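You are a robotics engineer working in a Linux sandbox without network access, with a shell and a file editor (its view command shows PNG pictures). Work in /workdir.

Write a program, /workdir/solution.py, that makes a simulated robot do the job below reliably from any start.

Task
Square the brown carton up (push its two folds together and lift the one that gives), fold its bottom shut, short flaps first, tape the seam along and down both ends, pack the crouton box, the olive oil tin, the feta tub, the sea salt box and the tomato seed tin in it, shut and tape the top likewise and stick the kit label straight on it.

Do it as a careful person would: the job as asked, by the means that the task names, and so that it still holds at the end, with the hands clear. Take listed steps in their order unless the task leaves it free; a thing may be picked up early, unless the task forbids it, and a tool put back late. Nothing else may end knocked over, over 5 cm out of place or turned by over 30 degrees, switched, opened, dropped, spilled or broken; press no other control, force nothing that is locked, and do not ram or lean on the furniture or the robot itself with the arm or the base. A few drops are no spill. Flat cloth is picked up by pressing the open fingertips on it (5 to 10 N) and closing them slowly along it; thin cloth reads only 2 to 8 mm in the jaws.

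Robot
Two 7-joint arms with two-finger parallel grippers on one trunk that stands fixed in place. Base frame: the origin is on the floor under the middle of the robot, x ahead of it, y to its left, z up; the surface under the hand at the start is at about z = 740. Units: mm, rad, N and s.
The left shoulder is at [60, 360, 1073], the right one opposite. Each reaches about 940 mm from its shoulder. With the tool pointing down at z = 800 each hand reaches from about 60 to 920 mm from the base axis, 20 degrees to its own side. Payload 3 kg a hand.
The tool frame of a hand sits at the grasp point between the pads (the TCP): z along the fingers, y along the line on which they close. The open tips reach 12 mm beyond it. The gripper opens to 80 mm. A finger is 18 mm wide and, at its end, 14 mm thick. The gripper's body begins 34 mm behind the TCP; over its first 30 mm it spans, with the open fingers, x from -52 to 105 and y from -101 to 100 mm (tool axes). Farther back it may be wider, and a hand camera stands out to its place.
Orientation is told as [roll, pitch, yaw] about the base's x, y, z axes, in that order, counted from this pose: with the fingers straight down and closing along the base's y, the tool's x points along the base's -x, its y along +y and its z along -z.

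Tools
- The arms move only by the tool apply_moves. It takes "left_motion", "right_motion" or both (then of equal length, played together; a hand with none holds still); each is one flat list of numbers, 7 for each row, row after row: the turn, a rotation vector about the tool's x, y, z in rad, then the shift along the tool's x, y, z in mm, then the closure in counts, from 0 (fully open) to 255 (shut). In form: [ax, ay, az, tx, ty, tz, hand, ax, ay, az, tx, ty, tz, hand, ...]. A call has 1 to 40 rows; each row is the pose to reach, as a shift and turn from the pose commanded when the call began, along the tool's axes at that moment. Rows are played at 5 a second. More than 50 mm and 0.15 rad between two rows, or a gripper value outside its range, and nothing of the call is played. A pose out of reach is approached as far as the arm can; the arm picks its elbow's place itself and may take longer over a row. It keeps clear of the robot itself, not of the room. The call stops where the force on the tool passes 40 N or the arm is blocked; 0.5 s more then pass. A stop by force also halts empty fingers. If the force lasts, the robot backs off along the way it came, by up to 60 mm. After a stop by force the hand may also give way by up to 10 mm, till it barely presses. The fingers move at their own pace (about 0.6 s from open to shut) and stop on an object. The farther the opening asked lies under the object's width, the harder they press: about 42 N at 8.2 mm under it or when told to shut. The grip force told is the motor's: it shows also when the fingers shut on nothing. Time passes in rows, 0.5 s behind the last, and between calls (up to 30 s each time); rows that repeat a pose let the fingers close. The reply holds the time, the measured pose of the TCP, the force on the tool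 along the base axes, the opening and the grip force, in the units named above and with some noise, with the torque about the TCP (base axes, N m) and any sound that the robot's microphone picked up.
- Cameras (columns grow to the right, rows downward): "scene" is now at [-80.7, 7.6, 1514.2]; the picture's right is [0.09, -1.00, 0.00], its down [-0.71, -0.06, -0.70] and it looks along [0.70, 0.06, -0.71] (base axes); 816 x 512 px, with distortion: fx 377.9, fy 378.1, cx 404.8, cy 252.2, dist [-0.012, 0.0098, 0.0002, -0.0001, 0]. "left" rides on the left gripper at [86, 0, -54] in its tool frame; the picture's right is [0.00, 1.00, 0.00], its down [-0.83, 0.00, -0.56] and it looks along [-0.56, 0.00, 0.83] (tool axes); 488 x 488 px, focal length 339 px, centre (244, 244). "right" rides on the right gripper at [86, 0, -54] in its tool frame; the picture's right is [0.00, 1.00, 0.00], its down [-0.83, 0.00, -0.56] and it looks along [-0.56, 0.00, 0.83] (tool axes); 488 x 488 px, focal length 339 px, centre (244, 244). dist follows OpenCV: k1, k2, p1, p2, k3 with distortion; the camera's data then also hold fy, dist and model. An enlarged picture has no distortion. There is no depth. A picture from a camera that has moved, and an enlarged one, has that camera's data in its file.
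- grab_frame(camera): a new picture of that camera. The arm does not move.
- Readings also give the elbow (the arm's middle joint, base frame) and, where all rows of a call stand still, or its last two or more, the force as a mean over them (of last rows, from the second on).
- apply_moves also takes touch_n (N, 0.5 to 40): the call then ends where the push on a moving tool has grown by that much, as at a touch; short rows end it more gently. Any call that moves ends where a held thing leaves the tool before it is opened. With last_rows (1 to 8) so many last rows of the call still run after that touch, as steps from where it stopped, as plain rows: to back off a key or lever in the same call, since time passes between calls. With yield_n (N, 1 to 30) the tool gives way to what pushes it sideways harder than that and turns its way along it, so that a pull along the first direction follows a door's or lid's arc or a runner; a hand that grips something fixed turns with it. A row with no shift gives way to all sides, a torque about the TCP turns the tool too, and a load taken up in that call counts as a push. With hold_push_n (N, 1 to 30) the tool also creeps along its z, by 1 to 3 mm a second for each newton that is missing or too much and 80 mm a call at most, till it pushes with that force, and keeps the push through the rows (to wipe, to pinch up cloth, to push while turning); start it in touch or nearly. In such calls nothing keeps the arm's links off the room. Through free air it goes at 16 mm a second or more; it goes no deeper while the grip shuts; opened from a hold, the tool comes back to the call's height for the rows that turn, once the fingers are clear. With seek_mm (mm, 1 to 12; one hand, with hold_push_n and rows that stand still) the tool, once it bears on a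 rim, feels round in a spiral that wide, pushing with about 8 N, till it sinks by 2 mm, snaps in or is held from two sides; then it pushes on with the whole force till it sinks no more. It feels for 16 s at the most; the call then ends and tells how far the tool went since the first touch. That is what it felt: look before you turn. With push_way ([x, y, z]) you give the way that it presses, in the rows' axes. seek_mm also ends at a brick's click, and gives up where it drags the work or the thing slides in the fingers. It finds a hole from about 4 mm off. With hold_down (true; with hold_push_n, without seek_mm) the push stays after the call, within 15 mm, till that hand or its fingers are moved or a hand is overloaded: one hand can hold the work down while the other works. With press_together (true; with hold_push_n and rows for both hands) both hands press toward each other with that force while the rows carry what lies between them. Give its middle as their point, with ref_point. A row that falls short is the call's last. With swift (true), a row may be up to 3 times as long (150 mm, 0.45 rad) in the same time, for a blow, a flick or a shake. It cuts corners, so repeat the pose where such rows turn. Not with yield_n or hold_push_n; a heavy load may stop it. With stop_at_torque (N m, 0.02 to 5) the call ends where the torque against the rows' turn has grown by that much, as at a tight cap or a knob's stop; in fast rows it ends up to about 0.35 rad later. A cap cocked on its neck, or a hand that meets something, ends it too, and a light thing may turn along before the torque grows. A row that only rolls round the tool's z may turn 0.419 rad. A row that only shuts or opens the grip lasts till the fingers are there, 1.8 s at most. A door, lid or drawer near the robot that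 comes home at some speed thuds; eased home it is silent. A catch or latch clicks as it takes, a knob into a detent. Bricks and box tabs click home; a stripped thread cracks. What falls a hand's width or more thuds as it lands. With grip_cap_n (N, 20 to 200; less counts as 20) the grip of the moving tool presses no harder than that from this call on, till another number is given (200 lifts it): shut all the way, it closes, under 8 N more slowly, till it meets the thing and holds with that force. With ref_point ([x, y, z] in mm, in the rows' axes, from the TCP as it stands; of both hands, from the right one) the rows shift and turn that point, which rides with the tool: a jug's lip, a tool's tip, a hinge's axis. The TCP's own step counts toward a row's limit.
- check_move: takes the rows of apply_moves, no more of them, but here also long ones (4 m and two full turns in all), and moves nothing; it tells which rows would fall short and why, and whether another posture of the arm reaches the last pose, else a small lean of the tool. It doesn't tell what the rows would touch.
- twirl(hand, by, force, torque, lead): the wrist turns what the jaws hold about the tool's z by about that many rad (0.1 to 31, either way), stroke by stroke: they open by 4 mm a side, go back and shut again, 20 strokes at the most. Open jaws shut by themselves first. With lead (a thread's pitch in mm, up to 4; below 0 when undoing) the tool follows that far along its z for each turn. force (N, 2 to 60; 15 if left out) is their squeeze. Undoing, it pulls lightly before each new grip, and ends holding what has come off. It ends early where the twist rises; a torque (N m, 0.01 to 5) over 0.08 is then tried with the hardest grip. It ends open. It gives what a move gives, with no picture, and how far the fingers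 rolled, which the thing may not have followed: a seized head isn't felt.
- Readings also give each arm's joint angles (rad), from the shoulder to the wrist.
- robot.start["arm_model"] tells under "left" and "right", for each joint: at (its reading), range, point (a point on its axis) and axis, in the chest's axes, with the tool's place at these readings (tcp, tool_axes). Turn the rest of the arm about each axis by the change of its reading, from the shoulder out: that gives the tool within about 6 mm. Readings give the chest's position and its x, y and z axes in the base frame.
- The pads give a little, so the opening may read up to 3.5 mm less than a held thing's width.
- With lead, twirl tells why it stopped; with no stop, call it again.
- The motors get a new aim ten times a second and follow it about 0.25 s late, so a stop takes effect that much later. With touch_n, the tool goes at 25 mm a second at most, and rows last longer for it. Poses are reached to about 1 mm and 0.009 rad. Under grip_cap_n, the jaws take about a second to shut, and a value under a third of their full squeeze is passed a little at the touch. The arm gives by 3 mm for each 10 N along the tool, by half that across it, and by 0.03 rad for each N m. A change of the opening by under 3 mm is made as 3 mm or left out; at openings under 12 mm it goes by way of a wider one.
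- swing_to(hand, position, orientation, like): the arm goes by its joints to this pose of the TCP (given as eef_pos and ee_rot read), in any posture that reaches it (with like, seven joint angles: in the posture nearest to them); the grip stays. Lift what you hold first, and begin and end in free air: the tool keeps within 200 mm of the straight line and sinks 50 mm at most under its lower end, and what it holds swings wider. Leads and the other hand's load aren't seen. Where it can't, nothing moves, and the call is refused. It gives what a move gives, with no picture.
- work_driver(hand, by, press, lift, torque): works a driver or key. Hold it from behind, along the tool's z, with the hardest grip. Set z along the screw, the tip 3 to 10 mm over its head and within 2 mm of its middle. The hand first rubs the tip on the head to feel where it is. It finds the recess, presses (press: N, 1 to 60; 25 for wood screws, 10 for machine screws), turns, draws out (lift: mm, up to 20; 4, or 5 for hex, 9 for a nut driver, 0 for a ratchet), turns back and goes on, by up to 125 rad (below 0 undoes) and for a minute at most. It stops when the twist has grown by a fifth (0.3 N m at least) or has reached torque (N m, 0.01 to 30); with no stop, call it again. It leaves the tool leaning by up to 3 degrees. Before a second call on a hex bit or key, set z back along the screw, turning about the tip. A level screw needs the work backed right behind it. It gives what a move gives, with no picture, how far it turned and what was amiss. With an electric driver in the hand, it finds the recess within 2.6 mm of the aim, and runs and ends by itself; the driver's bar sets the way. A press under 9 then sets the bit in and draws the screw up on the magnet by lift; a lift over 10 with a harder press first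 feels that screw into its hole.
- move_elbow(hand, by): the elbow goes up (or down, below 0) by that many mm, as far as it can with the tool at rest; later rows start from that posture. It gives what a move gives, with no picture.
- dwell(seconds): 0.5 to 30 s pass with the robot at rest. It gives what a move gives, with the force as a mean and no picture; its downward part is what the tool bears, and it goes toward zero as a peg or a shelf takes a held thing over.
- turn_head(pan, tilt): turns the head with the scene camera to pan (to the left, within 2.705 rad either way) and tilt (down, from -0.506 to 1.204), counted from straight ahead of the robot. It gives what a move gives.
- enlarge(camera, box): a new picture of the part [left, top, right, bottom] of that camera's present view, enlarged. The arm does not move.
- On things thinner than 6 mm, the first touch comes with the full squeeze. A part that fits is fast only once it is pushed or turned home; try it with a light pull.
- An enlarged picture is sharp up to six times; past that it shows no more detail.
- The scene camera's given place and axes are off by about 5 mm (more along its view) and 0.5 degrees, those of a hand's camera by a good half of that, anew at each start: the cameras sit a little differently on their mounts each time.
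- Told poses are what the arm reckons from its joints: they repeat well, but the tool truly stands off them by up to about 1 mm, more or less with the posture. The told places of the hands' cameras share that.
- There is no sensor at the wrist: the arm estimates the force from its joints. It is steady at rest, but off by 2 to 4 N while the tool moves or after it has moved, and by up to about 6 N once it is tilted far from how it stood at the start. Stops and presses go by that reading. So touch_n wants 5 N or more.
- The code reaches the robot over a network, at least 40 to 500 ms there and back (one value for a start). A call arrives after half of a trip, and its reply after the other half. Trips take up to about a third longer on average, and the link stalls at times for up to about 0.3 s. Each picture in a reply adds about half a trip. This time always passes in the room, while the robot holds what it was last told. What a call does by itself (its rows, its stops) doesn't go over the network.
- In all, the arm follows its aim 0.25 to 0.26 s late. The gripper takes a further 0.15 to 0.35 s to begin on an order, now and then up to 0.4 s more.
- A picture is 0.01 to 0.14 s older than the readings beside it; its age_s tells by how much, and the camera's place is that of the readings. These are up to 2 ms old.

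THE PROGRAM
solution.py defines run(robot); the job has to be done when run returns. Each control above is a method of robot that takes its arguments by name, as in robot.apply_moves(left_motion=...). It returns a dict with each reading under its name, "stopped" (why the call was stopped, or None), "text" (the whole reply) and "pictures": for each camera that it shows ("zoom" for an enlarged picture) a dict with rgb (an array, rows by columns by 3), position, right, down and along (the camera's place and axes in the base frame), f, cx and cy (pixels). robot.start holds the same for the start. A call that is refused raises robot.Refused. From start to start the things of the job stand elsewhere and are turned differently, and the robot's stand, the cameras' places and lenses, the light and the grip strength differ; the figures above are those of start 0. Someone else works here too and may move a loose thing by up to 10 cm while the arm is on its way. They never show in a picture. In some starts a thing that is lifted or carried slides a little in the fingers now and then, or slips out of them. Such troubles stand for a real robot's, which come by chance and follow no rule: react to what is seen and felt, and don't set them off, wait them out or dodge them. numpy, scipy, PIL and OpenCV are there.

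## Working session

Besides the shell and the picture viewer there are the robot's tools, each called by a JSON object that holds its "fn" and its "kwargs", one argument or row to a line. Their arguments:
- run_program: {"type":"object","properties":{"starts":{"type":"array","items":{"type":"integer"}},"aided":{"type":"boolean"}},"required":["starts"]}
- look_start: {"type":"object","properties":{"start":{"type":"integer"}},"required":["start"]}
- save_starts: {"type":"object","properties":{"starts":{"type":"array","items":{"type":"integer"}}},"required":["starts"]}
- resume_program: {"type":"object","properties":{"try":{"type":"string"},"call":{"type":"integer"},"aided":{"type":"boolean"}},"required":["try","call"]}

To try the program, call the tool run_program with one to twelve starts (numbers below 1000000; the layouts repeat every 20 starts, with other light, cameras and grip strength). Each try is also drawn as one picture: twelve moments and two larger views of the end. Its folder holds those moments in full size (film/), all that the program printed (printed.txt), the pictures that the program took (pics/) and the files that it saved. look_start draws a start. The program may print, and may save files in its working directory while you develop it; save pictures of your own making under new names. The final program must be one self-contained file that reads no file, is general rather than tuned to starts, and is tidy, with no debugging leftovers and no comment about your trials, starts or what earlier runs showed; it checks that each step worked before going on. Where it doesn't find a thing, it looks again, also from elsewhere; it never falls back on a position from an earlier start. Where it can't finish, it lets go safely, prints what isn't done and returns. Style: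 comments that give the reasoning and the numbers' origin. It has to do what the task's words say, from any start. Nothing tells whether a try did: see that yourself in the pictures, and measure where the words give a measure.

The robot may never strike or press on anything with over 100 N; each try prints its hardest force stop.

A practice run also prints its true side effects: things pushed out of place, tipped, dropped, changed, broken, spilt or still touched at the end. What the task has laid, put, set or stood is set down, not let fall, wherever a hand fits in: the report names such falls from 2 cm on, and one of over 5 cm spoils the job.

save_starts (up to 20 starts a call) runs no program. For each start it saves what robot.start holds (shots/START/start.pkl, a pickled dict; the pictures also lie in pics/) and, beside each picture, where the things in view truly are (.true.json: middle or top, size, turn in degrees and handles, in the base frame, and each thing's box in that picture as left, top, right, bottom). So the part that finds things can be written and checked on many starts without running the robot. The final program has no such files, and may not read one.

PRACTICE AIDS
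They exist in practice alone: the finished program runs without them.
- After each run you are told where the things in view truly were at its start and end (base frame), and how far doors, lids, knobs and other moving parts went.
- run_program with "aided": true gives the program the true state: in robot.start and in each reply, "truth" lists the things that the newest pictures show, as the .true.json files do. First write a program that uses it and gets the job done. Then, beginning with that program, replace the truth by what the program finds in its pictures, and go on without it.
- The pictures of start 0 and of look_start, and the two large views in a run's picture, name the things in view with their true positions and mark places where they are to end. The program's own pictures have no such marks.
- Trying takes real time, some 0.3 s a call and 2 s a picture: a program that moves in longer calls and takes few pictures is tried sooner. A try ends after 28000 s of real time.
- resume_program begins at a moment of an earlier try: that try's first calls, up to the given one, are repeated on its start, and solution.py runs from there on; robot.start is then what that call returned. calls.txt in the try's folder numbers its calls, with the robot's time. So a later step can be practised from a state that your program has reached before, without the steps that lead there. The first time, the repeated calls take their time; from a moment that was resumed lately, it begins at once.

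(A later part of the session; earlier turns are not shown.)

```bash
cd /workdir && cat src/55_goods.py src/70_pack.py src/75_label.py
```

```text
# ---------------------------------------------------------------------------------------------
# Handling the goods

GENTLE = 20  # the lightest grip there is; the goods are light cartons and tubs


def drag(arms, force, **paths):
    """Press on a thing with the fingertips and draw it along: they hold better than the table does."""
    arms.move(25, **{h: [shifted(p[0], 14 * Z)] for h, p in paths.items()})
    arms.move(CREEP, **{h: [shifted(p[0], 4 * Z)] for h, p in paths.items()})
    if arms.press(force, 16, **{h: -Z for h in paths}):
        arms.move(**{h: [shifted(s, arms.aim[h][0] - p[0][0]) for s in p] for h, p in paths.items()})
    arms.nudge(**{h: 12 * Z for h in paths})
    arms.nudge(FAST, **{h: 90 * Z for h in paths})


def hand_for(box):
    return 'left' if box.centre[1] > -60 else 'right'


def easiest(hand, options, blocks):
    """Of several paths, the one with most room for the hand and most freedom for the arm."""
    def worth(path):
        freedom = margin(blocks, **{hand: [shifted(path[0], 70 * Z)] + path})
        return min(gap_to(blocks, *path), 14) + np.interp(freedom, (-1, 0, 0.4), (-150, 0, 10))

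    return max(options, key=worth)


def draw_out(job, name):
    """Slide one of the goods to where the hand has room to grasp it. If it is hemmed in, a neighbour goes first."""
    def slid(*without):
        """Where it would go without these things, and whether it could be grasped there."""
        goal = job.round_about(name, *without).for_good(box, hand, job.clutter, sliding=True)
        return goal, graspable(goal, job.blocks(name, *without))

    box, hand = job.seen[name], hand_for(job.seen[name])
    goal, helps = slid()
    if not helps:
        for other in sorted(GOODS.keys() & job.room.things.keys() - {name}, key=lambda n: norm(job.seen[n].centre - box.centre)):
            if graspable(job.seen[other], job.blocks(other)) and slid(other)[1]:
                return job.attempt(set_aside, other, skin(standing(box.centre, 0, (260, 260, 1))))
    by = goal.centre - box.centre
    presses = [(box.at((0, 0, box.half[2] + 12)), rz(yaw) @ ry(lean) @ DOWN, 12)
               for lean in (0, -12) for yaw in range(-180, 180, 15)]
    path = easiest(hand, [[p, shifted(p, by)] for p in presses], job.blocks(name))
    job.go(**{hand: [shifted(path[0], 70 * Z)] + path})
    if job.look(name, [hand]) < 12:
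        box = job.seen[name]
        drag(job.arms, 6, **{hand: [shifted(p, box.at((0, 0, box.half[2] + 12)) - path[0][0]) for p in path]})
        job.put(name, Box(box.centre + by, box.axes, 2 * box.half))


def tipping(box, step):
    """A grasp that leans one way, and the steps that tip the block the other way, well past its balance."""
    edge = box.centre - box.half[2] * Z - box.half[0] * step[1][:, 0]
    step = step[0], step[1] @ ry(-22), step[2]
    return [step] + [placed(shifted(step, -edge, 0), edge, rotmat(np.radians(a) * step[1][:, 1])) for a in range(11, 56, 11)]


def pick(job, name):
    """Take one of the goods from the table; tells with which hand. The grip is its block in the tool's axes."""
    arms = job.arms
    for hand, held in job.held.items():
        if held == name:
            return hand
    for _ in range(8):
        if name not in job.room.things:
            job.find_again(name)
        hand = hand_for(job.seen[name])

        def grasps():
            """What has fallen on its side or end is laid flat, unless it fits into the carton as it is."""
            box = job.seen[name]
            return [tipping(box, step) if box.half[2] > box.half[0] else [step] for step in (grasp(box, 0), grasp(box, 180))]

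        path = easiest(hand, grasps(), job.blocks(name))
        if gap_to(job.blocks(name), path[0]) < 7:
            draw_out(job, name)
            continue
        job.go(**{hand: [shifted(path[0], 70 * Z)] + path})
        arms.jaws(rest=0, cap=200, **{hand: path[0][2]})
        if job.look(name, [hand]) > 25:
            continue
        box, (step, *tips) = job.seen[name], min(grasps(), key=lambda g: distance(g[0], path[0])[1])
        if gap_to(job.blocks(name), step) < 4:
            continue
        arms.move(25, **{hand: [shifted(step, 45 * Z), shifted(step, 24 * Z)]})
        if not arms.move(touch=10, **{hand: [step]}):
            arms.jaws(cap=GENTLE, **{hand: 0})
            if tips:
                arms.move(6, **{hand: tips})
                job.remove(name)
            elif abs(arms.opening(hand) + 1.5 - 2 * box.half[1]) < 5:
                p, r = arms.pose(hand)
                job.hold(hand, name, Box((box.centre - p) @ r * (1, 0, 1), r.T @ box.axes, 2 * box.half),
                         [(0, 0, 14, norm(box.half))])
                arms.move(**{hand: [shifted(step, 20 * Z, 0)]})
                arms.lift(TABLE + 170, hand)
                return hand
            arms.jaws(**{hand: step[2]})
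        arms.nudge(25, **{hand: 70 * Z})
    raise Unfinished(f'cannot pick up the {name}')


def set_aside(job, name, *avoid):
    """Put one of the goods down where it is out of the way of the work, and of further points to avoid."""
    arms = job.arms
    hand = pick(job, name)
    box = job.round_about().for_good(job.seen[name], hand, job.clutter, [*job.zones, *avoid])
    step = easiest(hand, [[grasp(box, turned)] for turned in (0, 180)], job.blocks())[0]
    job.go(**{hand: [shifted(step, 70 * Z, 0), step]})
    arms.move(25, **{hand: [shifted(step, 15 * Z, 0)]})
    arms.move(CREEP, touch=8, **{hand: [shifted(step, 0, 0)]})
    job.let_go(hand, step[2])
    arms.nudge(25, **{hand: 70 * Z})
    job.put(name, box)


def clear_for(job, *choices):
    job.zones = [choice.zone for choice in choices]
    for name in GOODS:
        if any(name in choice.hinder for choice in choices):
            job.attempt(set_aside, name)


# ---------------------------------------------------------------------------------------------
# Turning the carton upright and packing it

def turn_upright(job):
    arms, c = job.arms, job.carton
    if not c.bottom_up:
        return
    job.look_round()
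    height, before, landing, packing = job.room.for_turning(np.r_[c.xy, c.yaw])
    note('turn', height, *[f'[{_f(c.place)}] {c.cost:.0f} {c.hinder or ""}' for c in (before, landing, packing)])  # DEV
    clear_for(job, before, landing, packing)
    goal = Carton(landing.place[:2], landing.place[2], False, -c.skew)

    def grip(gap, up=0):
        return wall_grip(np.r_[c.xy, height + up], c.yaw, 0, gap)

    job.go(**pair([grip(18, 130)] + turn_over(c, goal, height)))
    if job.see_carton(HANDS) > 7:
        job.look_at_carton(job.carton)
        raise Stopped('the carton has been moved')
    job.carton = c
    arms.move(25, **pair([grip(18, 35)]))
    arms.move(**pair([grip(12), grip(6)]))
    free = {h: arms.force(h) for h in HANDS}
    arms.move(CREEP, **pair([grip(-3.3)]))
    note('wall grip', [_f((arms.force(h) - free[h]) @ c.frame) for h in HANDS])  # DEV
    *way, stood = turn_over(c, goal, height)
    job.aloft = True
    arms.move(18, **pair(way + [[shifted(s, 35 * Z) for s in stood]]))
    job.carton, job.work_place = goal, packing.place
    arms.move(**pair([[shifted(s, 8 * Z) for s in stood]]))
    arms.move(CREEP, **pair([stood]))
    job.aloft = False
    apart = {h: SIDE[h] * goal.frame @ Y for h in HANDS}
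    arms.nudge(6, **{h: 18 * apart[h] for h in HANDS})
    arms.nudge(25, **{h: 130 * Z + 20 * apart[h] for h in HANDS})


FLOOR = TABLE + 2 * CARD  # on the short flaps; between them the floor is one layer lower
RIM = TABLE + 98  # the underside of the short flaps when they are shut


def see_packed(job, name, hand):
    """Look down into the carton for one of the goods, and note where it lies in it."""
    job.packed.pop(name, None)
    looks = [job.carton.inside(y, CARRY_LEVEL, 80) for y in (-35, 35)]  # two pictures tell how high it lies
    job.go(**{hand: looks})
    views = [job.eyes.hand(hand)]
    job.arms.move(25, **{hand: looks[1:]})
    job.see_carton([hand])
    c, views = job.carton, views + job.views[:1]
    walls = [standing(np.multiply(out, (SHORT / 2 + 60, LONG / 2 + 60)), 0, (*(420 - 300 * np.abs(out)), 185))
             for out in ((1, 0), (-1, 0), (0, 1), (0, -1))]  # thick, to shut out all that lies round the carton
    others = [c.box(b) for b in walls + list(job.packed.values())]
    box = find_good(name, views, near(c.xy, 150), others, FLOOR - 2)
    if box:
        job.packed[name] = Box((box.centre - np.r_[c.xy, 0]) @ c.frame, c.frame.T @ box.axes, 2 * box.half)
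    t = _P.truth[name]; note('packed', name, name in job.packed and _f([*job.packed[name].centre, job.packed[name].yaw(), 2 * job.packed[name].half[2]]), 'true', _f((np.array(t['centre']) - c.origin * (1, 1, 0)) @ c.frame), round(t['yaw'] - c.yaw), t['tilt'])  # DEV
    return name in job.packed


def push_to_end(job, hand, end, box):
    """The hand is too long to reach the ends; but jaws that open behind a thing push it there."""
    arms, c = job.arms, job.carton
    width, over = 2 * box.half[1], top_of(box) + 20
    arms.move(20, **{hand: [c.inside(0, over + 20, arms.aim[hand][2])]})
    arms.jaws(cap=200, **{hand: 0})
    arms.move(**{hand: [c.inside(-end * 26, over, 0, -end * 10)]})
    if arms.move(touch=9, **{hand: [c.inside(-end * 26, LOWEST, 0, -end * 10)]}):
        # There is no room behind it, so the fingertips draw it along by its top.
        arms.move(6, **{hand: [shifted(arms.aim[hand], c.frame @ (0, end * y, -2)) for y in (0, 35)]})
    else:
        last = end * (LONG / 2 - 4 - width - 54)  # a finger's outer face is 54 from the middle of the open jaws
        arms.move(6, **{hand: [c.inside(0, LOWEST, 0)] + [c.inside(last * u, LOWEST, 80 * u) for u in np.linspace(0, 1, 12)]})
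        arms.move(6, **{hand: [c.inside(0, LOWEST + 5, 60)]})


def lower_in(job, hand, end):
    """Set the thing down in the middle, on what lies there, or a little toward an end. Returns its block."""
    arms, held = job.arms, job.grip[hand]
    floor = max([FLOOR - CARD * (end == 0)] + [top_of(b) for b in job.packed.values()
                                              if b.distance(np.array([26, end * 20, b.centre[2]])) < 12])
    level = max(LOWEST, floor + held.centre[2] + held.half[2])
    c = job.come_to_carton(lambda c: {hand: c.reaching_in(level, end)})
    arms.move(25, **{hand: [c.inside(0, TABLE + 180, 0)]})
    # Its fingers may have let the thing slide down, so the hand feels for the floor.
    if not arms.move(touch=9, **{hand: [c.inside(0, level + 24, 0), c.inside(end * 20, level + 10, 0, end * 9)]}):
        arms.move(CREEP, touch=7, **{hand: [c.inside(end * 20, level, 0, end * 9)]})
    note('lowered', 'level %.1f' % level, _f(arms.pose(hand)[0], 1), _f(arms.force(hand) @ c.frame), _f(arms.joints(hand), 1))  # DEV
    if arms.pose(hand)[0][2] > level + 19:
        raise Stopped('something is in the way in the carton')
    job.let_go(hand, 2 * held.half[1] + 12)
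    return standing((26, end * 28), 0, 2 * held.half, floor)


def put_in(job, name, end):
    """Pack one of the goods, unless it is there already, and see that it lies where it should."""
    def settle(box):
        if end:
            push_to_end(job, hand, end, box)
        arms.move(20, **{hand: [job.carton.inside(0, z, arms.aim[hand][2]) for z in (top_of(box) + 30, CARRY_LEVEL)]})
        if not see_packed(job, name, hand):
            raise Stopped(f'the {name} is not in the carton')

    arms, hand = job.arms, hand_for(job.seen[name])
    job.stand_by(*[h for h in HANDS if h != hand and abs(arms.aim[h][0][1]) < 400])
    lost = name not in job.room.things and name not in job.held.values()
    if not (lost and see_packed(job, name, hand)):
        hand = pick(job, name)
        settle(lower_in(job, hand, end))
    for _ in range(3 * abs(end)):
        if (end * job.packed[name].corners()[:, 1]).min() < 50:  # the open jaws will need that room in the middle
            job.go(**{hand: job.carton.reaching_in(LOWEST, end)})
            settle(job.packed[name])
    if top_of(job.packed[name]) > RIM:
        raise Unfinished(f'the {name} stands too high in the carton')


def pack(job):
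    """The two long things go to the ends; the other three are stacked between them, 90 mm high."""
    for name, end in zip(GOODS, (1, -1, 0, 0, 0)):
        if name not in job.packed:
            job.attempt(put_in, name, end)
    job.look_at_carton(job.carton)


# ---------------------------------------------------------------------------------------------
# The label

def take_label(job):
    arms = job.arms

    def grip(away=0, up=0):
        label = job.seen['kit label']
        return shifted(label_grip(label, 28), rz(label[2]) @ (-away, 0, up))

    for _ in range(5):
        job.go(left=[grip(60, 90), grip(25), grip(), grip(-10, 130)])
        if job.look('kit label', ['left']) > 25:
            continue
        arms.move(20, left=[grip(30, 25), grip(30, 5)])
        # The label's end sticks where it first meets the lower finger: 16 mm from its tip.
        arms.move(5, left=[grip(30, -14), grip(-1, -14), grip()])
        arms.jaws(cap=200, left=0)
        arms.move(6, left=[shifted(grip(-away, up), 0, 0) for away, up in ((0, 20), (10, 60), (10, 130))])
        arms.ease(25, left=[shifted(grip(60, 140), 0, 0)])
        # The jaws cannot feel a label; but it must be gone from the feeder.
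        area = near(job.seen['kit label'], 110)
        if find_label([job.eyes.hand('left'), job.eyes.scene(area)], area) is None:
            job.room.things['feeder'] = job.room.things['kit label'][1:]
            job.hold('left', 'kit label', None, [(0, 0, 40, 42), (0, 0, 85, 42)])
            return
        arms.jaws(left=28)
    raise Unfinished('cannot pick up the label')


def lay_label(job):
    arms = job.arms
    job.stand_by('right')
    if 'left' not in job.held:
        take_label(job)
    c = job.come_to_carton(lambda c: {'left': [c.label(0, 50), c.label(0), c.label(85.5, away=40)]})
    arms.move(left=[c.label(0, 8)])
    arms.ease(5, left=[c.label(0, -1), c.label(55, -1), c.label(68, -1)])
    arms.move(CREEP, touch=6, left=[c.label(85.5, -0.5)])
    note('laid', _f(arms.force('left') @ c.frame), arms.heard[-60:])  # DEV


def leave_label(job):
    """The glue also sticks to the lower finger, so the right hand holds the label down while that leaves."""
    arms, c = job.arms, job.carton
    holds = [c.fingers_on(-1, -42, -42, height, 30, 42) for height in (70, 0)]
    job.go(right=holds)
    arms.move(20, right=[shifted(holds[1], 10 * Z)])
    arms.move(CREEP, right=[shifted(holds[1], 3 * Z)])
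    arms.press(8, 10, right=-Z)
    job.let_go('left', 12)
    arms.ease(5, left=[back(arms.aim['left'], 40)])
    arms.ease(FAST, left=[shifted(arms.aim['left'], c.frame @ (0, 80, 100))])
    arms.nudge(right=20 * Z)


def rub_label(job):
    """Press the label on all along, and see that it lies flat and straight."""
    arms, c = job.arms, job.carton
    job.stand_by('left')
    if arms.aim['right'][0][2] > c.origin[2] + 100:
        job.go(right=[c.fingers_on(-1, -42, y, height, 30) for y, height in ((-43, 60), (43, 0))])
    for y in (-43, -14, 14, 43):
        arms.move(20, right=[c.fingers_on(-1, -42, y, height, 30) for height in (25, 10)])
        arms.move(CREEP, right=[c.fingers_on(-1, -42, y, 2, 30)])
        arms.press(8, 8, right=-Z)
        arms.nudge(right=22 * Z)
    arms.nudge(FAST, right=80 * Z)
    c = job.look_at_carton(c, (7, 4, 1, 0))
    x, quality = fit(lambda x: (c.at(LABEL_EDGES @ rz(x[2] - 90).T + (x[0], x[1], 8)), []), (-42, 0, 0), (7, 12, 5), job.views)
    t = _P.truth['kit label']; note('label', _f(x, 1), 'q%.2f' % quality, 'true', _f((np.array(t['centre']) - c.origin) @ c.frame, 1), round(t['yaw'] - c.yaw + 90, 1), t['tilt'])  # DEV
    if quality < 0.4 or abs(x[2]) > 5:
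        raise Unfinished('the label does not lie flat and straight on the carton')


def stick_label(job):
    for step in (lay_label, leave_label, rub_label):
        job.attempt(step)
    job.stand_by(*HANDS)
```

```bash
cd /workdir && cat src/67_tape.py src/38_eyes.py
```

```text
# ---------------------------------------------------------------------------------------------
# Taping

def lies_flat(gun):
    return gun[1][2, 2] > cos(8)


def gun_is_there(job, hand):
    """Look at the gun again from close by; tells whether it is still about where it was seen."""
    if lies_flat(job.seen['tape gun']):
        return job.look('tape gun', [hand]) < 25
    views = [job.eyes.hand(hand), job.eyes.scene(near(job.room.things['tape gun'][0].centre, 210))]
    gun, quality = fit_gun(job.seen['tape gun'], views, job.blocks('tape gun'))
    note('refit gun q%.2f' % quality)  # DEV
    if quality < 0.4:
        job.find_again('tape gun')
        return False
    job.put('tape gun', gun)
    return True


def round_gun(grip, gun):
    """The open hand at a grip. A grip is told in the gun's axes, with the gun's width there as its opening."""
    return shifted(placed(grip, *gun), 0, grip[2] + 24)


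def grasp_gun(job, hand, grip):
    """Tells whether the gun is in the hand."""
    def step():
        return round_gun(grip, job.seen['tape gun'])

    arms = job.arms
    job.go(**{hand: [shifted(back(step(), 70), 60 * Z), step()]})
    if not gun_is_there(job, hand):
        return False
    arms.move(25, **{hand: [back(step(), 70), back(step(), 30)]})
    if not arms.move(touch=10, **{hand: [step()]}):
        arms.jaws(cap=200, **{hand: 0})
        if abs(arms.opening(hand) - grip[2]) < 5:
            job.gun_home = job.gun_home or job.seen['tape gun']
            balls = np.c_[(GUN_BALLS[:, :3] - grip[0]) @ grip[1], GUN_BALLS[:, 3]]
            job.hold(hand, 'tape gun', shifted(grip, 0, 0), balls)
            arms.nudge(**{hand: 30 * Z})
            arms.nudge(25, **{hand: 80 * Z})
            return True
        arms.jaws(**{hand: step()[2]})
    arms.move(25, **{hand: [back(step(), 70)]})
    return False


def grip_worth(job, hand, grip):
    """Above 0 if the hand has room for this grip on the gun as it lies, and the arm can get there."""
    step, blocks = round_gun(grip, job.seen['tape gun']), job.blocks('tape gun')
    path = [shifted(back(step, 70), 60 * Z), back(step, 70), step]
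    room = min(gap_to(blocks, *path) - 5, hand_points(step)[:, 2].min() - TABLE - 2, 10)
    return room if room < 0 else min(room, 50 * margin(blocks, **{hand: path}) + 2)


def fallen_grips(lies):
    """Grips on the handle of a gun that lies rolled by so many quarters."""
    upright, unmoved = rx(-90 * lies), (np.zeros(3), np.eye(3))
    grips = [(HANDLE.at((x, 0, 0)) + 3 * upright[:, 2], upright @ ry(lean) @ DOWN @ rz(turned), 32 if lies % 2 else 22)
             for x in (36, 10) for lean in (0, -25, 25) for turned in (0, 180)]  # the plate reaches to 50
    return [grip for grip in grips if gap_to(gun_boxes(*unmoved), round_gun(grip, unmoved)) > 3]


def plan_carrying(job, hand, grip, roll):
    """A place near its home where the gun can be set down rolled by so much, and the steps there."""
    def way(place):
        return [placed(s, place * (1, 1, 0), rz(place[2])) for s in (shifted(step, 130 * Z), step, away)]

    gun = on_table(np.zeros(2), ry(10 * (roll != 0)) @ rx(roll))  # nose down, to give the hand room
    step = shifted(placed(grip, *gun), 0, 70)
    step = shifted(step, Z * max(0, TABLE + 8 - hand_points(step)[:, 2].min()))
    # From level jaws the handle would be taken along on the lower finger, so those turn down as they leave.
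    away = back((step[0], rx(-70 * (roll == -95)) @ step[1], 70), 60)
    zone = underside([step, away], gun_boxes(*gun) + gun_boxes(*on_table(np.zeros(2), np.eye(3))))
    home = Box(job.gun_home[0] + job.gun_home[1] @ HANDLE.centre, job.gun_home[1], (0, 0, 0))
    offsets = grid_of(range(-120, 241, 30), range(-120, 421, 30), range(-180, 180, 20))
    places = np.r_[home.centre[:2], home.yaw()] + offsets
    low = spread_out(zone[zone[:, 2] < TABLE + 120][::10], places)[..., :2]
    nearest = spread_out(gun[0] + GUN_BALLS[1:4, :3] @ gun[1].T, places)[..., 0].min(1)
    cost = (0.3 * norm(offsets) + 20 * np.maximum(0, job.room.front + 40 - nearest)
            + 10 * np.maximum(0, 30 - cKDTree(job.clutter[:, :2]).query(low)[0].min(1)))
    choice = job.round_about('tape gun').choose(places, cost, zone, lambda p: margin(**{hand: way(p)}))
    return choice, grip, way(choice.place)


def carry_gun(job):
    """Bring a fallen gun toward its home, and tip it from its back on its edge or from there on its plate.

    Tells whether there is a way to do that.
    """
    arms, frame = job.arms, job.seen['tape gun'][1]
    lies = int(round(np.degrees(np.arctan2(frame[2, 1], frame[2, 2])) / 90)) % 4
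    roll = (0, 42, -95, -42)[lies]  # past its balance, which is at rolls of 54, -70 and -111 degrees
    if globals().get('TO_BACK') and lies % 2: roll = TO_BACK.pop() * (1 if lies == 1 else -1)  # DEV
    for hand in HANDS[::-1]:
        grips = [grip for grip in fallen_grips(lies) if grip_worth(job, hand, grip) > 0]
        plans = [plan for plan in (plan_carrying(job, hand, grip, roll) for grip in grips[:4]) if plan[0].cost < 600]
        note('carry gun', hand, lies, [(round(p[0].cost), _f(p[0].place), p[0].hinder) for p in plans])  # DEV
        if plans:
            break
    else:
        return False
    choice, grip, (high, step, away) = min(plans, key=lambda plan: plan[0].cost)
    clear_for(job, choice)
    if grasp_gun(job, hand, grip):
        arms.lift(TABLE + 200, hand)  # held behind its weight, the gun may nod
        job.go(**{hand: [shifted(s, 0, 0) for s in (high, step, away)]})
        arms.move(20, **{hand: [shifted(step, 30 * Z, 0)]})
        arms.move(6, touch=9, **{hand: [shifted(step, 0, 0)]})
        job.let_go(hand, 70)
        arms.ease(**{hand: [shifted(away, arms.aim[hand][0] - step[0])]})
        arms.ease(25, **{hand: [shifted(arms.aim[hand], 90 * Z)]})
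    return True


def push_gun_over(job):
    """A gun on its edge would roll away if it were drawn. Pushed at the top of its roll, it falls on its plate."""
    arms, middle = job.arms, job.room.things['tape gun'][0].centre
    hand, way = hand_for(job.room.things['tape gun'][0]), -unit(job.seen['tape gun'][1][:, 2] * (1, 1, 0))
    pushes = [[(middle + 35 * Z - 55 * way, axes(way * sin(lean) - Z * cos(lean), way) @ rz(turned), 12)]
              for lean in (25, 45) for turned in range(0, 360, 45)]
    step = easiest(hand, pushes, job.blocks())[0]
    high = shifted(back(step, 50), 50 * Z)
    note('push gun over', _f(step[0]), _f(step[1][:, 2], 1), '%.0f' % gap_to(job.blocks(), step))  # DEV
    job.go(**{hand: [high, step]})
    if gun_is_there(job, hand):
        job.remove('tape gun')
        arms.move(**{hand: [back(step, 50), step]})
        arms.move(6, **{hand: [shifted(step, 75 * way)]})
        arms.ease(25, **{hand: [step, high]})


def drag_gun(job):
    """Draw a gun that cannot be grasped by the top of its roll to where there is more room."""
    boxes, room = gun_boxes(*job.seen['tape gun']), job.round_about('tape gun')
    points, middle = np.concatenate([skin(box) for box in boxes]), boxes[0].centre
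    top = np.r_[middle[:2], max(top_of(box) for box in boxes[:5]) + 12]
    hand = hand_for(boxes[0])

    def worth(by):
        reach = norm((middle + by - MIRROR[hand] @ SHOULDER)[:2])
        return (sum(min(room.gap(points + by * part), 70) for part in (0.3, 0.6, 1)) - 0.5 * abs(reach - 520)
                - 3 * max(0, job.room.front + 90 - (middle + by)[0]) - 3 * max(0, abs((middle + by)[1]) - 460))

    by = max((rz(a) @ (110, 0, 0) for a in range(0, 360, 15)), key=worth)
    presses = [(top, rz(yaw) @ ry(lean) @ DOWN, 12) for lean in (0, -20) for yaw in range(-180, 180, 15)]
    path = easiest(hand, [[p, shifted(p, by)] for p in presses], room.blocks())
    note('drag gun', _f(top), _f(by))  # DEV
    job.go(**{hand: [shifted(path[0], 110 * Z)] + path})
    if gun_is_there(job, hand):
        drag(job.arms, 12, **{hand: path})
        job.remove('tape gun')


def take_gun(job):
    for _ in range(12):
        if 'tape gun' not in job.room.things:
            job.find_again('tape gun')
        note('gun', _f(job.seen['tape gun'][0] + job.seen['tape gun'][1] @ (-141.5, 49.5, 0)), _f(Rotation.from_matrix(job.seen['tape gun'][1]).as_euler('xyz', degrees=True)), 'true', *[_P.truth['green tape gun'][k] for k in ('centre', 'yaw', 'tilt')])  # DEV
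        if job.gun_home and (not lies_flat(job.seen['tape gun']) or grip_worth(job, 'right', GUN_GRIP) < 0):
            if not carry_gun(job):
                (push_gun_over if abs(job.seen['tape gun'][1][2, 2]) < 0.6 else drag_gun)(job)
        elif grasp_gun(job, 'right', GUN_GRIP):
            return
    raise Unfinished('cannot pick up the tape gun')


def put_gun_back(job):
    arms = job.arms
    if 'right' not in job.held:
        take_gun(job)
    step = placed(job.grip['right'], *job.gun_home)
    job.go(right=[shifted(step, 110 * Z), step])
    arms.move(25, right=[shifted(step, 40 * Z)])
    arms.move(6, right=[shifted(step, 8 * Z)])  # a gun that has tipped in the jaws lands 20 mm early
    arms.move(CREEP, right=[shifted(step, Z)])
    job.let_go('right', 42)
    job.put('tape gun', job.gun_home)
    arms.ease(25, right=[back(arms.aim['right'], 60), shifted(back(arms.aim['right'], 60), 60 * Z)])


def lay_tape(job):
    """Run the gun up the right end, along the seam and down the left end, and cut the tape."""
    def hold(c):
        """The left hand shuts both flaps with its open jaws, which leave the tape's lane free."""
        return [c.fingers_on(1, 0, 62, height, 64, 50) for height in (120, 60, 0)]

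    def gun(y, height, angle):
        return placed(job.grip['right'], *c.gun(y, height, angle))

    def roller():
        """Where the roller is aimed: along the seam, and above the top."""
        return ((gun_at(arms.aim['right'], job.grip['right'])[0] - c.origin) @ c.frame - 7.5 * Z)[1:]

    def tell(tag):  # DEV
        note(tag, _f(roller(), 1), 'F', _f(arms.force('right') @ c.frame), 'T', _f(arms.reading['right_torque'] @ c.frame, 1), '|', _f(arms.force('left') @ c.frame), arms.heard.count('rip'), 'snap' in arms.heard)  # DEV

    arms = job.arms
    if 'right' not in job.held:
        take_gun(job)
    c = job.come_to_carton(lambda c: {'right': [placed(job.grip['right'], *c.gun(*way)) for way in [(-175, 80, 5)] + TAPE_WAY],
                                      'left': hold(c)})
    grip = find_gun_grip(job.views, arms.pose('right'), job.grip['right'])
    if grip is None:
        put_gun_back(job)
        raise Stopped('the gun does not sit right in the jaws')
    job.grip['right'] = grip
    true_gun()  # DEV
    arms.move(20, left=hold(c)[1:2])
    free = {'left': arms.force('left')}
    arms.move(7, left=hold(c)[2:])
    arms.press(20, 14, free, left=-Z)
    tell('held')  # DEV
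    arms.move(25, right=[gun(-175, 80, 5), gun(-170, -45, 5)])
    arms.move(right=[gun(-150, -45, 5), gun(-144, -45, 5)])
    # The roller, 12 mm in radius, presses with about 6 N when aimed 7 mm too deep. The arm's reading of
    # the force is too rough to go by alone; but the tape rips when it sticks, which it does from 4 N on.
    free, arms.heard = {'right': arms.force('right')}, ''
    for wall in range(-131, -118, 2):
        stuck = 'rip' in arms.heard
        arms.move(CREEP, right=[gun(wall, -45, 5)])
        if stuck:
            break
    tell('wall')  # DEV
    if 'rip' not in arms.heard:
        raise Stopped('the tape does not stick')
    arms.move(6, right=[gun(wall, -3, 5)] + [gun(-END - (-END - wall) * cos(a), -3 + 12.5 * sin(a), 5) for a in (20, 45, 70, 90)]
              + [gun(-105, 9.5, 5)])
    tell('corner')  # DEV
    arms.press(7, 6, free, right=-Z)
    top = roller()[1]
    tell('top')  # DEV
    arms.move(right=[gun(-20, top, 5)])
    # 100 mm of tape hold the flaps down.
    arms.nudge(6, left=12 * Z)
    arms.ease(FAST, left=[shifted(arms.aim['left'], c.frame @ (0, 110, 110))])
    job.stand_by('left')
    arms.move(right=[gun(112, top, 5)])
    tell('end')  # DEV
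    # To roll down the end the gun must trail far over, and the left hand must hold the carton again.
    arms.move(right=[gun(112, 24, 5)] + [gun(112, 24, angle) for angle in np.linspace(5, -58, 9)])
    holds = [c.steadying(height) for height in (70, 0, -8)]
    job.go(left=holds)
    arms.move(20, left=[shifted(holds[1], 10 * Z)])
    free = {'left': arms.force('left')}
    arms.move(CREEP, left=[holds[1]])
    arms.press(18, 11, free, left=-Z)
    tell('held')  # DEV
    # Pressed on while it rounds this corner, the roller would hook behind it.
    arms.move(5, right=[gun(118, 14, -58)] + [gun(END + 16 * sin(a), 16 * cos(a), -58) for a in (0, 30, 60, 90)]
              + [gun(END + 17, -14, -58)])
    # Pushed down the wall ahead of the hand, it would dig in and shove the carton. So it presses step by step.
    wall, deepest = END + 9, END + 1
    for height in (-14, -32, -47, -52, -TAIL):
        arms.move(6, right=[gun(wall + 9, roller()[1], -58), gun(wall + 9, height, -58)])
        arms.heard = ''
        for y in np.arange(wall + 1.5, deepest, -1.5):
            arms.move(CREEP, right=[gun(y, height, -58)])
            if 'rip' in arms.heard:
                wall, deepest = y, y - 3.5
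                break
        tell('wall')  # DEV
    wall = roller()[0]
    for angle in range(-48, -27, 4):  # tipped up, the gun sets its blade on the tape
        arms.move(right=[gun(wall, -TAIL, angle)])
        if 'snap' in arms.heard:
            break
    tell(angle)  # DEV
    job.carton = c.with_flaps(SHUT, True)
    arms.move(right=[gun(150, -TAIL, angle)])
    arms.ease(25, right=[gun(150, -50, -55), gun(148, 35, -55)], left=[shifted(holds[0], 30 * Z)])
    job.stand_by('left')
    arms.ease(30, right=[gun(100, 45, -50), gun(60, 45, 5), gun(-175, 70, 5)])


def tape(job):
    for _ in range(3):
        job.attempt(lay_tape)
        job.attempt(put_gun_back)
        c = job.look_at_carton(job.carton)
        DEBUG[:] = [0]; note('taped', _f(taped_share(job.views, c), 2), _f([d.min() for d in DEBUG[1:]], 2)); DEBUG.clear()  # DEV
        if c.taped and taped_share(job.views, c).min() > 0.7:
            return
    raise Unfinished('the tape does not hold all along')


class Eyes:
    """Takes pictures, with the mounts' errors and the colour casts taken off and the robot masked."""

    BALL = unit(np.array([p for p in itertools.product((-1, 0, 1), repeat=3) if any(p)])) * 1.15

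    def __init__(self, arms):
        self.arms, self.mounts, self.tints, self.wide = arms, {}, {}, None

    def robot_parts(self):
        for hand in HANDS:
            p, r = self.arms.pose(hand)
            for centre, radius in zip(arm_balls(self.arms.joints(hand), hand), ARM_RADII):
                yield centre + radius * self.BALL
            yield MIRROR[hand] @ SHOULDER + (85, 110, 130) * self.BALL
            for points in ([b.at(Box.CORNERS * (b.half + 2)) for b in HAND_BOXES]
                           + [finger(self.arms.opening(hand), s) * (1.3, 1, 1) for s in (1, -1)]):
                yield p + points @ r.T

    def view(self, picture, camera):
        v = View(picture, camera).mount(self.mounts.get(camera, np.zeros(6))).tint(self.tints.get(camera, 0))
        for points in self.robot_parts():
            ahead = points[(points - v.eye) @ v.axes[:, 2] > 40]
            if len(ahead) > 2:
                cv2.fillConvexPoly(v.screen, cv2.convexHull(v.project(ahead).astype(np.int32)), 1)
        v.screen = cv2.dilate(v.screen, np.ones((9, 9)))
        return v

    def hand(self, hand):
        return self.view(self.arms.robot.grab_frame(camera=hand)['pictures'][hand], hand)

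    def aim_head(self):
        """Turn the head to the table once; the scene camera's error is known for this place alone."""
        self.arms.take(self.arms.robot.turn_head(pan=0, tilt=0.85))
        self.wide = View(self.arms.robot.grab_frame(camera='scene')['pictures']['scene'], 'scene')

    def scene(self, area, top=TABLE + 80):
        """An enlarged picture of an area of the table (x from, to, y from, to) up to a height."""
        uv = self.wide.project(np.array(list(itertools.product(area[:2], area[2:], (TABLE, top)))))
        low = np.clip(uv.min(0), 0, self.wide.size - 60)
        box = np.r_[low, np.clip(uv.max(0), low + 60, self.wide.size)].round().astype(int)
        return self.view(self.arms.robot.enlarge(camera='scene', box=box.tolist())['pictures']['zoom'], 'scene')
```

```bash
cd /workdir && cat src/32_fit.py src/35_find.py
```

```text
def colour(view, points, hue, width, pale=0.2):
    """0 to 1: how well the picture has this hue at the points. Glare only takes saturation away."""
    h, s, _ = view.hsv(points)
    return np.clip(2 - 2 * np.abs(wrap(h - hue)) / width, 0, 1) * np.clip(s / pale - 0.5, 0, 1)


def whiteness(view, points, dark=0.45):
    _, s, v = view.hsv(points)
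    return np.clip(2.5 - s / 0.1, 0, 1) * np.clip((v - dark) / 0.2, 0, 1)


def mean_of_views(views, points, measure, boxes=()):
    """Mean of measure(view, points) over the pictures that show each point; 0 where none does."""
    total, count = np.zeros((2,) + points.shape[:-1], np.float32)
    for v in views:
        seen = v.shows(points, boxes)
        if seen.any():
            total[seen] += measure(v, points[seen])
            count += seen
    return total / np.maximum(count, 1)


def fit(model, guess, spread, views, others=(), pitch=7.0, rounds=(1, 0.3, 0.1)):
    """Lay a model's edges on the edges in the pictures.

    model(numbers) gives edges (pairs of ends) and the blocks that can hide them. The numbers are
    sought within about twice the spread. Returns them and the share of the seen edges that lie on
    an edge of a picture.
    """
    x, spread = np.array(guess, float), np.array(spread, float)
    rng = np.random.default_rng(0)
    ends = model(x)[0]
    counts = np.maximum(1, norm(ends[:, 1] - ends[:, 0]) // pitch).astype(int)
    which = np.repeat(np.arange(len(ends)), counts)
    part = np.concatenate([(np.arange(n) + 0.5) / n for n in counts])[:, None]
    half, quality = 40, 0.0  # a profile across an edge has 2 * half + 1 samples

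    def points(numbers):
        e, blocks = model(numbers)
        return e[which, 0] * (1 - part) + e[which, 1] * part, unit(e[which, 1] - e[which, 0]), blocks

    for scale in rounds:
        p, along, blocks = points(x)
        moved = [points(x + 0.01 * d)[0] for d in np.diag(spread * scale)]
        slopes, peaks, steps = [], [], []
        for v in views:
            seen = v.shows(p, list(blocks) + list(others))
            uv = v.project(p[seen])
            tangent = v.project(p[seen] + along[seen]) - uv
            # An edge seen end on tells nothing.
            long = norm(tangent) > 0.3 * v.f / norm(p[seen] - v.eye)
            if long.sum() < 4:
                continue
            seen[seen], uv, tangent = long, uv[long], unit(tangent[long])
            across = tangent[:, ::-1] * [1, -1]
            slope = np.stack([((v.project(m[seen]) - uv) * across).sum(1) for m in moved], 1) / 0.01
            step = max(0.25, 2.5 * np.percentile(norm(slope), 90) / half)
            line = uv[:, None] + across[:, None] * (np.arange(-half, half + 1) * step)[:, None]
            shift = across[:, None] * max(0.8, step * 0.6)
            jump = sum(v.light(line + shift + t * tangent[:, None]) - v.light(line - shift + t * tangent[:, None])
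                       for t in (-2, 0, 2)) / 3
            strength = norm(jump)
            crest = strength >= ndimage.maximum_filter1d(strength, 3, axis=1)
            peaks.append(crest * strength ** 2 / (strength ** 2 + 0.12 ** 2))
            slopes.append(slope / step)
            steps.append(np.full(len(slope), step))
        if not slopes:
            return x, 0.0
        slopes, peaks, steps = np.concatenate(slopes), np.concatenate(peaks), np.concatenate(steps)
        rows, reach = np.arange(len(slopes)), np.arange(-12, 13)
        width = 4.0 if scale == rounds[-1] else 2.5
        pull = np.exp(ndimage.grey_dilation(np.log(peaks + 1e-4), structure=-0.5 * (reach[None] / width) ** 2))
        pull[:, [0, -1]] = pull.mean()

        def score(d):
            at = np.clip(d @ slopes.T + half, 0, 2 * half - 1e-6)
            i = at.astype(int)
            return (pull[rows, i] * (i + 1 - at) + pull[rows, i + 1] * (at - i)).mean(1)

        # Draw trials, then draw again round the best of them, ever closer.
        trials = np.r_[np.zeros((1, len(x))), rng.normal(0, 1, (500 if scale == 1 else 150, len(x)))]
        for size in (0.4, 0.25, 0.15, 0.08, 0.04, 0.02):
            best = trials[np.argsort(-score(trials))[:6]]
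            trials = np.r_[best, np.repeat(best, 20, 0) + rng.normal(0, size, (120, len(x)))]
        scores = score(trials)
        x, quality = x + trials[scores.argmax()] * spread * scale, scores.max()
    return x, quality


# ---------------------------------------------------------------------------------------------
# The things of the job. Sizes were measured in pictures from several sides.

# Length, width and height; hue, its tolerance and the saturation that counts. Feta is white.
GOODS = {
    'crouton box': ((100, 54, 40), (39, 18, 0.42)),
    'olive oil tin': ((90, 50, 32), (95, 36, 0.2)),
    'feta tub': ((70, 52, 36), None),
    'sea salt box': ((70, 46, 32), (211, 30, 0.2)),
    'tomato seed tin': ((60, 42, 22), (3, 18, 0.13)),
}
WHOLE_TABLE = (220, 900, -760, 760)


def near(xy, reach):
    return xy[0] - reach, xy[0] + reach, xy[1] - reach, xy[1] + reach


def line(*points):
    p = np.array(points, float)
    return np.stack([p[:-1], p[1:]], 1)


def ring(centre, radius, count):
    """A level circle as a polygon whose sides cut it evenly."""
    a = np.linspace(0, 360, count + 1)
    return line(*(np.array(centre) + radius / cos(180 / count) ** (2 / 3) * np.c_[cos(a), sin(a), 0 * a]))


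def oblong(cells, middle, size):
    return (np.abs(cells - middle) - np.array(size) / 2).max(-1)


def match(layers, grid, reach, yaws, count=3):
    """The best places (x, y, yaw, score) for shapes that are filled and have a bare rim.

    layers: pairs of a map over the grid and a function that gives the distance from the shape.
    """
    step = grid[1, 0, 0] - grid[0, 0, 0]
    n = int((reach + 16) / step)
    cells = np.stack(np.meshgrid(*[np.arange(-n, n + 1) * step] * 2, indexing='ij'), -1)
    scores = np.zeros((len(yaws),) + grid.shape[:2], np.float32)
    for (i, yaw), (image, shape) in itertools.product(enumerate(yaws), layers):
        out = shape(cells @ rz(yaw)[:2, :2])
        fill, rim = out < 0, (out > 4) & (out < 16)
        kernel = (fill / fill.sum() - rim / rim.sum()).astype(np.float32)
        scores[i] += cv2.filter2D(image, -1, kernel, borderType=cv2.BORDER_CONSTANT) / len(layers)
    best, turned, found = scores.max(0), scores.argmax(0), []
    for _ in range(count):
        i = np.unravel_index(best.argmax(), best.shape)
        found.append((*grid[i][:2], yaws[turned[i]], best[i]))
        best[norm(grid[..., :2] - grid[i][:2]) < 50] = -1
    return [f for f in found if f[3] > max(0.08, 0.25 * found[0][3])]


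def best_fit(model, places, spread, views, others, least, turns=(0,), pitch=7.0):
    """The numbers (x, y, yaw) of the place where both colour and edges agree best, or None; and how well."""
    best, top = None, 0
    for place, extra in itertools.product(places, turns):
        x, quality = fit(model, np.add(place[:3], (0, 0, extra)), spread, views, others, pitch)
        filled = max(p[3] * (norm(x[:2] - p[:2]) < 40) for p in places)
        if DEBUG: DEBUG.append((quality, filled))  # DEV
        if quality > least and quality * min(filled / 0.2, 1) > top:
            best, top = x, quality * min(filled / 0.2, 1)
    return best, top


DEBUG = []  # DEV


def good_model(size, foot):
    def model(x):
        # Edges are rounded by about 1 mm, and a frame is printed 2.5 mm inside the top's outline.
        box = standing(x, x[2], np.subtract(size, (1.6, 1.6, 0.4)), foot)
        frame = np.array([(1, 1), (1, -1), (-1, -1), (-1, 1), (1, 1)]) * (np.array(size[:2]) / 2 - 2.5)
        return np.concatenate([box.edges(), line(*box.at(np.c_[frame, [size[2] / 2] * 5]))]), [box]

    return model


def find_good(name, views, area, others=(), floor=TABLE):
    """The block of one of the goods, or None. It stands on whichever face, on the floor or on another of them.

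    The block's second axis is the one to grasp it across. others: the blocks that can hide it. Those
    among them that are no bigger than the goods can bear it.
    """
    (length, width, height), hue = GOODS[name]
    bearers = [None]
    if floor > TABLE:
        bearers += [box for box in others if norm(box.half) < 62]
        if name == 'crouton box':
            hue = 29, 18, 0.65  # in the carton's brown light only its saturation tells it from the card
    best, top = None, 0
    on_side = (length, height, width) if length > 75 else (height, length, width)
    for size in ((length, width, height), on_side, (height, width, length)):
        for bearer in bearers:
            foot = top_of(bearer) if bearer else floor
            grid = plane_grid(*(near(bearer.centre, 90) if bearer else area), 4.0, foot + size[2])
            # Its sides have its colour too. They smear the top's outline one way and the foot's the other way.
            image = sum(mean_of_views(views, grid - Z * down, (lambda v, p: colour(v, p, *hue)) if hue else whiteness,
                                      others) for down in (0, size[2] - 2)) / 2
            for box in others:
                image[box.distance(grid - Z * size[2] / 2) < -3] = 0
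            places = match([(image, lambda c: oblong(c, 0, size[:2]))], grid, np.hypot(*size[:2]) / 2,
                           np.arange(0, 180, 10), 5)
            places = [p for p in places if floor == TABLE or p[3] > 0.2]  # the carton's shades pass for red
            # Glare on the top can shift the colour's middle, and a squat box can seem turned by a quarter.
            for spread in ((5, 5, 7), (10, 10, 9)):
                x, quality = best_fit(good_model(size, foot), places, spread, views, others, 0.48, (0, 90))
                quality += 0.05 * (size[2] == height)  # it seldom lies otherwise than flat
                if x is not None and quality > top and (not bearer or bearer.distance(np.r_[x[:2], foot - 5]) < 5):
                    best, top = standing(x, x[2], size, foot), quality
                if quality > 0.67:
                    break
        if top > 0.67:
            break
    return best


# The flat carton in its own axes: the flaps for the bottom toward -x, the folds at y = +-206.5.
# Seen from above are a short wall (left of the slots at y = 35) and a long wall.
FLAT_EDGES = np.concatenate([
    line((-48, 206.5, 746), (48, 206.5, 746)), line((-48, -206.5, 752), (48, -206.5, 752)),
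    *[line((55 * s, -202.6, 752.6), (137.3 * s, -202.6, 752.6), (137.3 * s, 33, 752.6), (55 * s, 33, 752.6))
      for s in (1, -1)],
    *[line((55 * s, 203, 747), (133.7 * s, 203, 747), (133.7 * s, 37, 752.6), (55 * s, 37, 752.6)) for s in (1, -1)]])


def flat_block(flat):
    return standing(flat, flat[2], (275, 413, 13))


def card(view, points):
    """Card is some 12 degrees yellower than the wood."""
    return colour(view, points, WOOD + 13, 9, 0.14)


def find_flat(views, area, others=()):
    """Middle and yaw of the flat carton, or None."""
    grid = plane_grid(*area, 6.0, TABLE + 10)
    image = mean_of_views(views, grid, card, others)
    places = match([(image, lambda c: oblong(c, 0, (272, 410)))], grid, 250, np.arange(-90, 90, 4), 2)
    return best_fit(lambda x: (FLAT_EDGES @ rz(x[2]).T + [x[0], x[1], 0], []), places, (7, 7, 2.5), views, others,
                    0.5, pitch=12)[0]


# The tape gun lies on its side plate. Its axes: the origin in the middle of the roller, x from the
# handle to the roller, y toward the roll and the blade, z up from the plate.
GUN_LEVEL = TABLE + 29
ROLL = np.array([-105, 60.0])
HANDLE = Box((-230.5, 32.7, 0), np.eye(3), (129, 21, 30))
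PLATE = np.array([(x, y, -29) for x, y in ((-180, 71), (-73, 71), (5, 2), (-1, -7), (-42, 4), (-180, 17), (-180, 71))])
GUN_TOP = np.concatenate([ring((*ROLL, 24.5), 37, 16), ring((*ROLL, 24.5), 54.3, 20), ring((0, 0, 26), 12.4, 8),
                          HANDLE.edges(False)])
GUN_BODY = np.concatenate([ring((*ROLL, z), radius, 18) for z in (-24.5, 24.5) for radius in (37, 54.3)]
                          + [ring((*ROLL, 29), 14, 8), ring((0, 0, 26), 12.4, 8), line(*PLATE)])
GUN_EDGES = np.concatenate([GUN_BODY, HANDLE.edges()])
GUN_BOXES = [Box((*ROLL, 0), rz(a), (101, 42, 50)) for a in (0, 45, 90, 135)] + [
    Box((*ROLL, 0), np.eye(3), (28, 28, 58)), HANDLE,
    Box((-35, 15, 0), rz(-20), (100, 36, 54)), Box((-126, 44, -27), np.eye(3), (108, 54, 4)),
    Box((-107, 25, -27), rz(-5.6), (142, 30, 4)), Box((-61, 38, -27), rz(-42), (60, 34, 4))]
GUN_BALLS = np.array([[0, 0, 0, 35], [*ROLL, 0, 62], [-50, 25, 0, 45], [-220, 33, 0, 25], [-275, 33, 0, 25]])
# Roll and pitch of the ways in which it can come to rest: on its plate, its back, either edge and
# its nose, with its handle over the table's edge, or leaning on something.
GUN_RESTS = ((0, 0), (180, -2), (90, -7), (-90, -21), (-90, 49), (-90, -33),
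             (45, -6), (135, -6), (-45, -17), (-135, -17))


def gun_boxes(origin, frame):
    return [Box(origin + frame @ b.centre, frame @ b.axes, 2 * b.half) for b in GUN_BOXES]


def on_table(xy, frame):
    """The gun's origin and axes with its handle over xy and its body on the table."""
    return np.r_[xy - (frame @ HANDLE.centre)[:2], TABLE - (GUN_BODY @ frame[2]).min()], frame


def mint(view, points):
    """The green of the gun's hub and handle."""
    return colour(view, points, 142, 36, 0.1)


def gun_likeness(views, origins, frames, others=()):
    """From whichever side they are seen, the handle is green and the tape is orange."""
    handle = HANDLE.at(np.outer(np.linspace(-58, 58, 8), X))
    tape = [(*(ROLL + 47 * np.array([cos(a), sin(a)])), 0) for a in range(0, 181, 30)] + [(0, 0, -15), (0, 0, 15)]
    green, orange = (mean_of_views(views, origins[:, None] + points @ np.swapaxes(frames, 1, 2), measure, others).mean(1)
                     for points, measure in ((handle, mint), (tape, lambda v, p: colour(v, p, 30, 16, 0.5))))
    return green * (0.5 + orange)


def fit_gun(gun, views, others, spread=(4, 4, 2, 3, 5, 6)):
    """Shift the gun and turn it about its roll till it fits; gives its origin and axes, and how well it fits."""
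    def moved(x):
        frame = rz(x[3]) @ gun[1] @ rx(x[4]) @ rz(x[5])
        return gun[0] + (gun[1] - frame) @ (*ROLL, 0) + x[:3], frame

    def model(x):
        origin, frame = moved(x)
        return origin + GUN_EDGES @ frame.T, gun_boxes(origin, frame)

    x, quality = fit(model, np.zeros(6), spread, views, others)
    origin, frame = moved(x)
    return (origin, frame), quality * min(1, gun_likeness(views, origin[None], frame[None], others)[0] / 0.6)


def find_fallen_gun(views, area, others=()):
    """The origin and axes of a gun that may lie on its edge or its back, or lean on something; or None."""
    def guesses(roll, pitch):
        origin, frame = on_table(np.zeros(2), ry(pitch) @ rx(roll))
        grid = plane_grid(*area, 5.0, (origin + frame @ HANDLE.centre)[2])
        image = mean_of_views(views, grid, mint, others)
        for place in match([(image, lambda c: oblong(c, 0, (125, 28)))], grid, 70, np.arange(0, 180, 15), 5):
            places = grid_of(range(-24, 25, 8), range(-24, 25, 8), range(0, 360, 8)) + (*place[:2], 0)
            origins, frames = spread_out(origin[None], places)[:, 0], rz(places[:, 2]) @ frame
            worth = gun_likeness(views, origins, frames)
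            yield (origins[worth.argmax()], frames[worth.argmax()]), worth.max() * place[3]

    fits = [guess for rest in GUN_RESTS for guess in guesses(*rest)]
    for count, spread in ((20, (7, 7, 2, 4, 6, 4)), (3, (6, 6, 3, 3, 6, 6)), (2, (4, 4, 2, 3, 5, 6))):
        fits = [fit_gun(gun, views, others, spread) for gun, _ in sorted(fits, key=lambda f: -f[1])[:count]]
    if DEBUG: DEBUG.append(fits)  # DEV
    gun, quality = max(fits, key=lambda f: f[1], default=(None, 0))
    return gun if quality > 0.45 else None


def find_gun(views, area, others=()):
    """The gun's origin and axes, or None. Unless it has fallen, it lies on its plate."""
    grid = plane_grid(*area, 4.0, GUN_LEVEL + 20)
    image = mean_of_views(views, grid, mint, others)
    layers = [(image, lambda c: norm(c) - 37), (image, lambda c: oblong(c, HANDLE.centre[:2] - ROLL, (129, 22)))]

    def origin(x):
        return np.array([x[0], x[1], GUN_LEVEL]) - rz(x[2]) @ [*ROLL, 0]

    def model(x):
        o, frame = origin(x), rz(x[2])
        return o + GUN_TOP @ frame.T, [Box(o + frame @ HANDLE.centre, frame, 2 * HANDLE.half)]

    x, quality = best_fit(model, match(layers, grid, 200, np.arange(-180, 180, 5), 2), (4, 4, 3), views, others, 0.45)
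    gun = None if x is None else (origin(x), rz(x[2]))
    if quality > 0.58 or len(views) < 3:  # it takes pictures from several sides to tell how a fallen gun lies
        return gun
    return find_fallen_gun(views, area, others) or gun


# The label lies on its feeder, x from its free end to its green band; the feeder's middle is 26 mm
# along x from the label's.
LABEL_LEVEL = TABLE + 75
LABEL_EDGES = np.concatenate([line((35, 38.5, 0), (-57.5, 38.5, 0), (-57.5, -38.5, 0), (35, -38.5, 0), (35, 38.5, 0)),
                              line((35, 38.5, 0), (57.5, 38.5, 0), (57.5, -38.5, 0), (35, -38.5, 0))])


def find_label(views, area, others=()):
    """Middle and yaw of the label on its feeder, or None."""
    grid = plane_grid(*area, 4.0, LABEL_LEVEL)
    layers = [(mean_of_views(views, grid, whiteness, others), lambda c: oblong(c, (-11, 0), (92, 76))),
              (mean_of_views(views, grid, lambda v, p: colour(v, p, 112, 40, 0.15), others),
               lambda c: oblong(c, (46, 0), (22, 76)))]
    return best_fit(lambda x: (LABEL_EDGES @ rz(x[2]).T + [x[0], x[1], LABEL_LEVEL], []),
                    match(layers, grid, 70, np.arange(-180, 180, 8)), (4, 4, 5), views, others, 0.5)[0]


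def label_boxes(label):
    """The label, with the room under its free end, and its feeder."""
    return [standing(label, label[2], (116, 78, 76)),
            standing(label[:2] + (rz(label[2]) @ [26, 0, 0])[:2], label[2], (118, 120, 75))]


def find_front(views, others):
    """x of the table's front edge. The scene camera also sees the lower edge of the 30 mm top."""
    def model(x):
        top = Box((x[0] + 300, 0, TABLE - 15), rz(x[1]), (600, 1000, 30))
        return np.concatenate([line(top.at((-300, -450, z)), top.at((-300, 450, z))) for z in (-15, 15)]), [top]

    return max((fit(model, (x, 0), (12, 0.5), views, others, 25, (1, 0.2)) for x in range(220, 500, 40)),
               key=lambda f: f[1])[0][0]


def leaflet_box(x):
    """The leaflet is an A3 sheet that leans back by 27 degrees; x tells its foot's middle and its yaw."""
    frame = rz(x[2]) @ ry(27)
    return Box(np.r_[x[:2], TABLE + 2] + frame @ (60, 0, 148.5), frame, (120, 420, 297))


def find_leaflet(views, front):
    """The block of the leaflet and its stand, or None."""
    def model(x):
        return line(*leaflet_box(x).at(np.array([(-1, 1, 1), (-1, 1, -1), (-1, -1, -1), (-1, -1, 1), (-1, 1, 1)])
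                                       * (60, 210, 148.5))), []

    # From the robot's head the sheet covers the table behind its foot. The wall, as white, is 700 mm back.
    grid = plane_grid(front + 250, front + 620, -600, 600, 8.0, TABLE)
    image = mean_of_views([v for v in views if v.camera == 'scene'], grid, lambda v, p: whiteness(v, p, 0.2))
    places = match([(image, lambda c: oblong(c, (30, 0), (60, 440)))], grid, 230, np.arange(-21, 22, 3), 6)
    x = best_fit(model, places, (8, 12, 2), views, (), 0.4, pitch=15)[0]
    return None if x is None else leaflet_box(x)


def find_clutter(views, known, front):
    """Points over the things on the table that are no part of the job: no picture shows wood there."""
    grid = plane_grid(front + 20, 900, -850, 850, 5.0, TABLE)
    bare, seen = np.zeros((2,) + grid.shape[:2], bool)
    for v in views:
        shown = v.shows(grid)
        _, s, light = v.hsv(grid)
        bare |= shown & (colour(v, grid, WOOD + 1, 9, 0.12) > 0.8) & (s < 0.6) & (light > 0.2)
        seen |= shown
    for box in known:
        bare |= box.distance(grid + Z) < 25
    return grid[::2, ::2][ndimage.binary_opening(seen & ~bare, np.ones((5, 5)))[::2, ::2]]


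# For each thing: how to find it, the blocks that it fills, and how far it reaches from the first one.
THINGS = {
    'flat carton': (find_flat, lambda flat: [flat_block(flat)], 260),
    'tape gun': (find_gun, lambda gun: gun_boxes(*gun), 210),
    'kit label': (find_label, label_boxes, 80),
    **{name: (functools.partial(find_good, name), lambda box: [box], 70) for name in GOODS},
}
```

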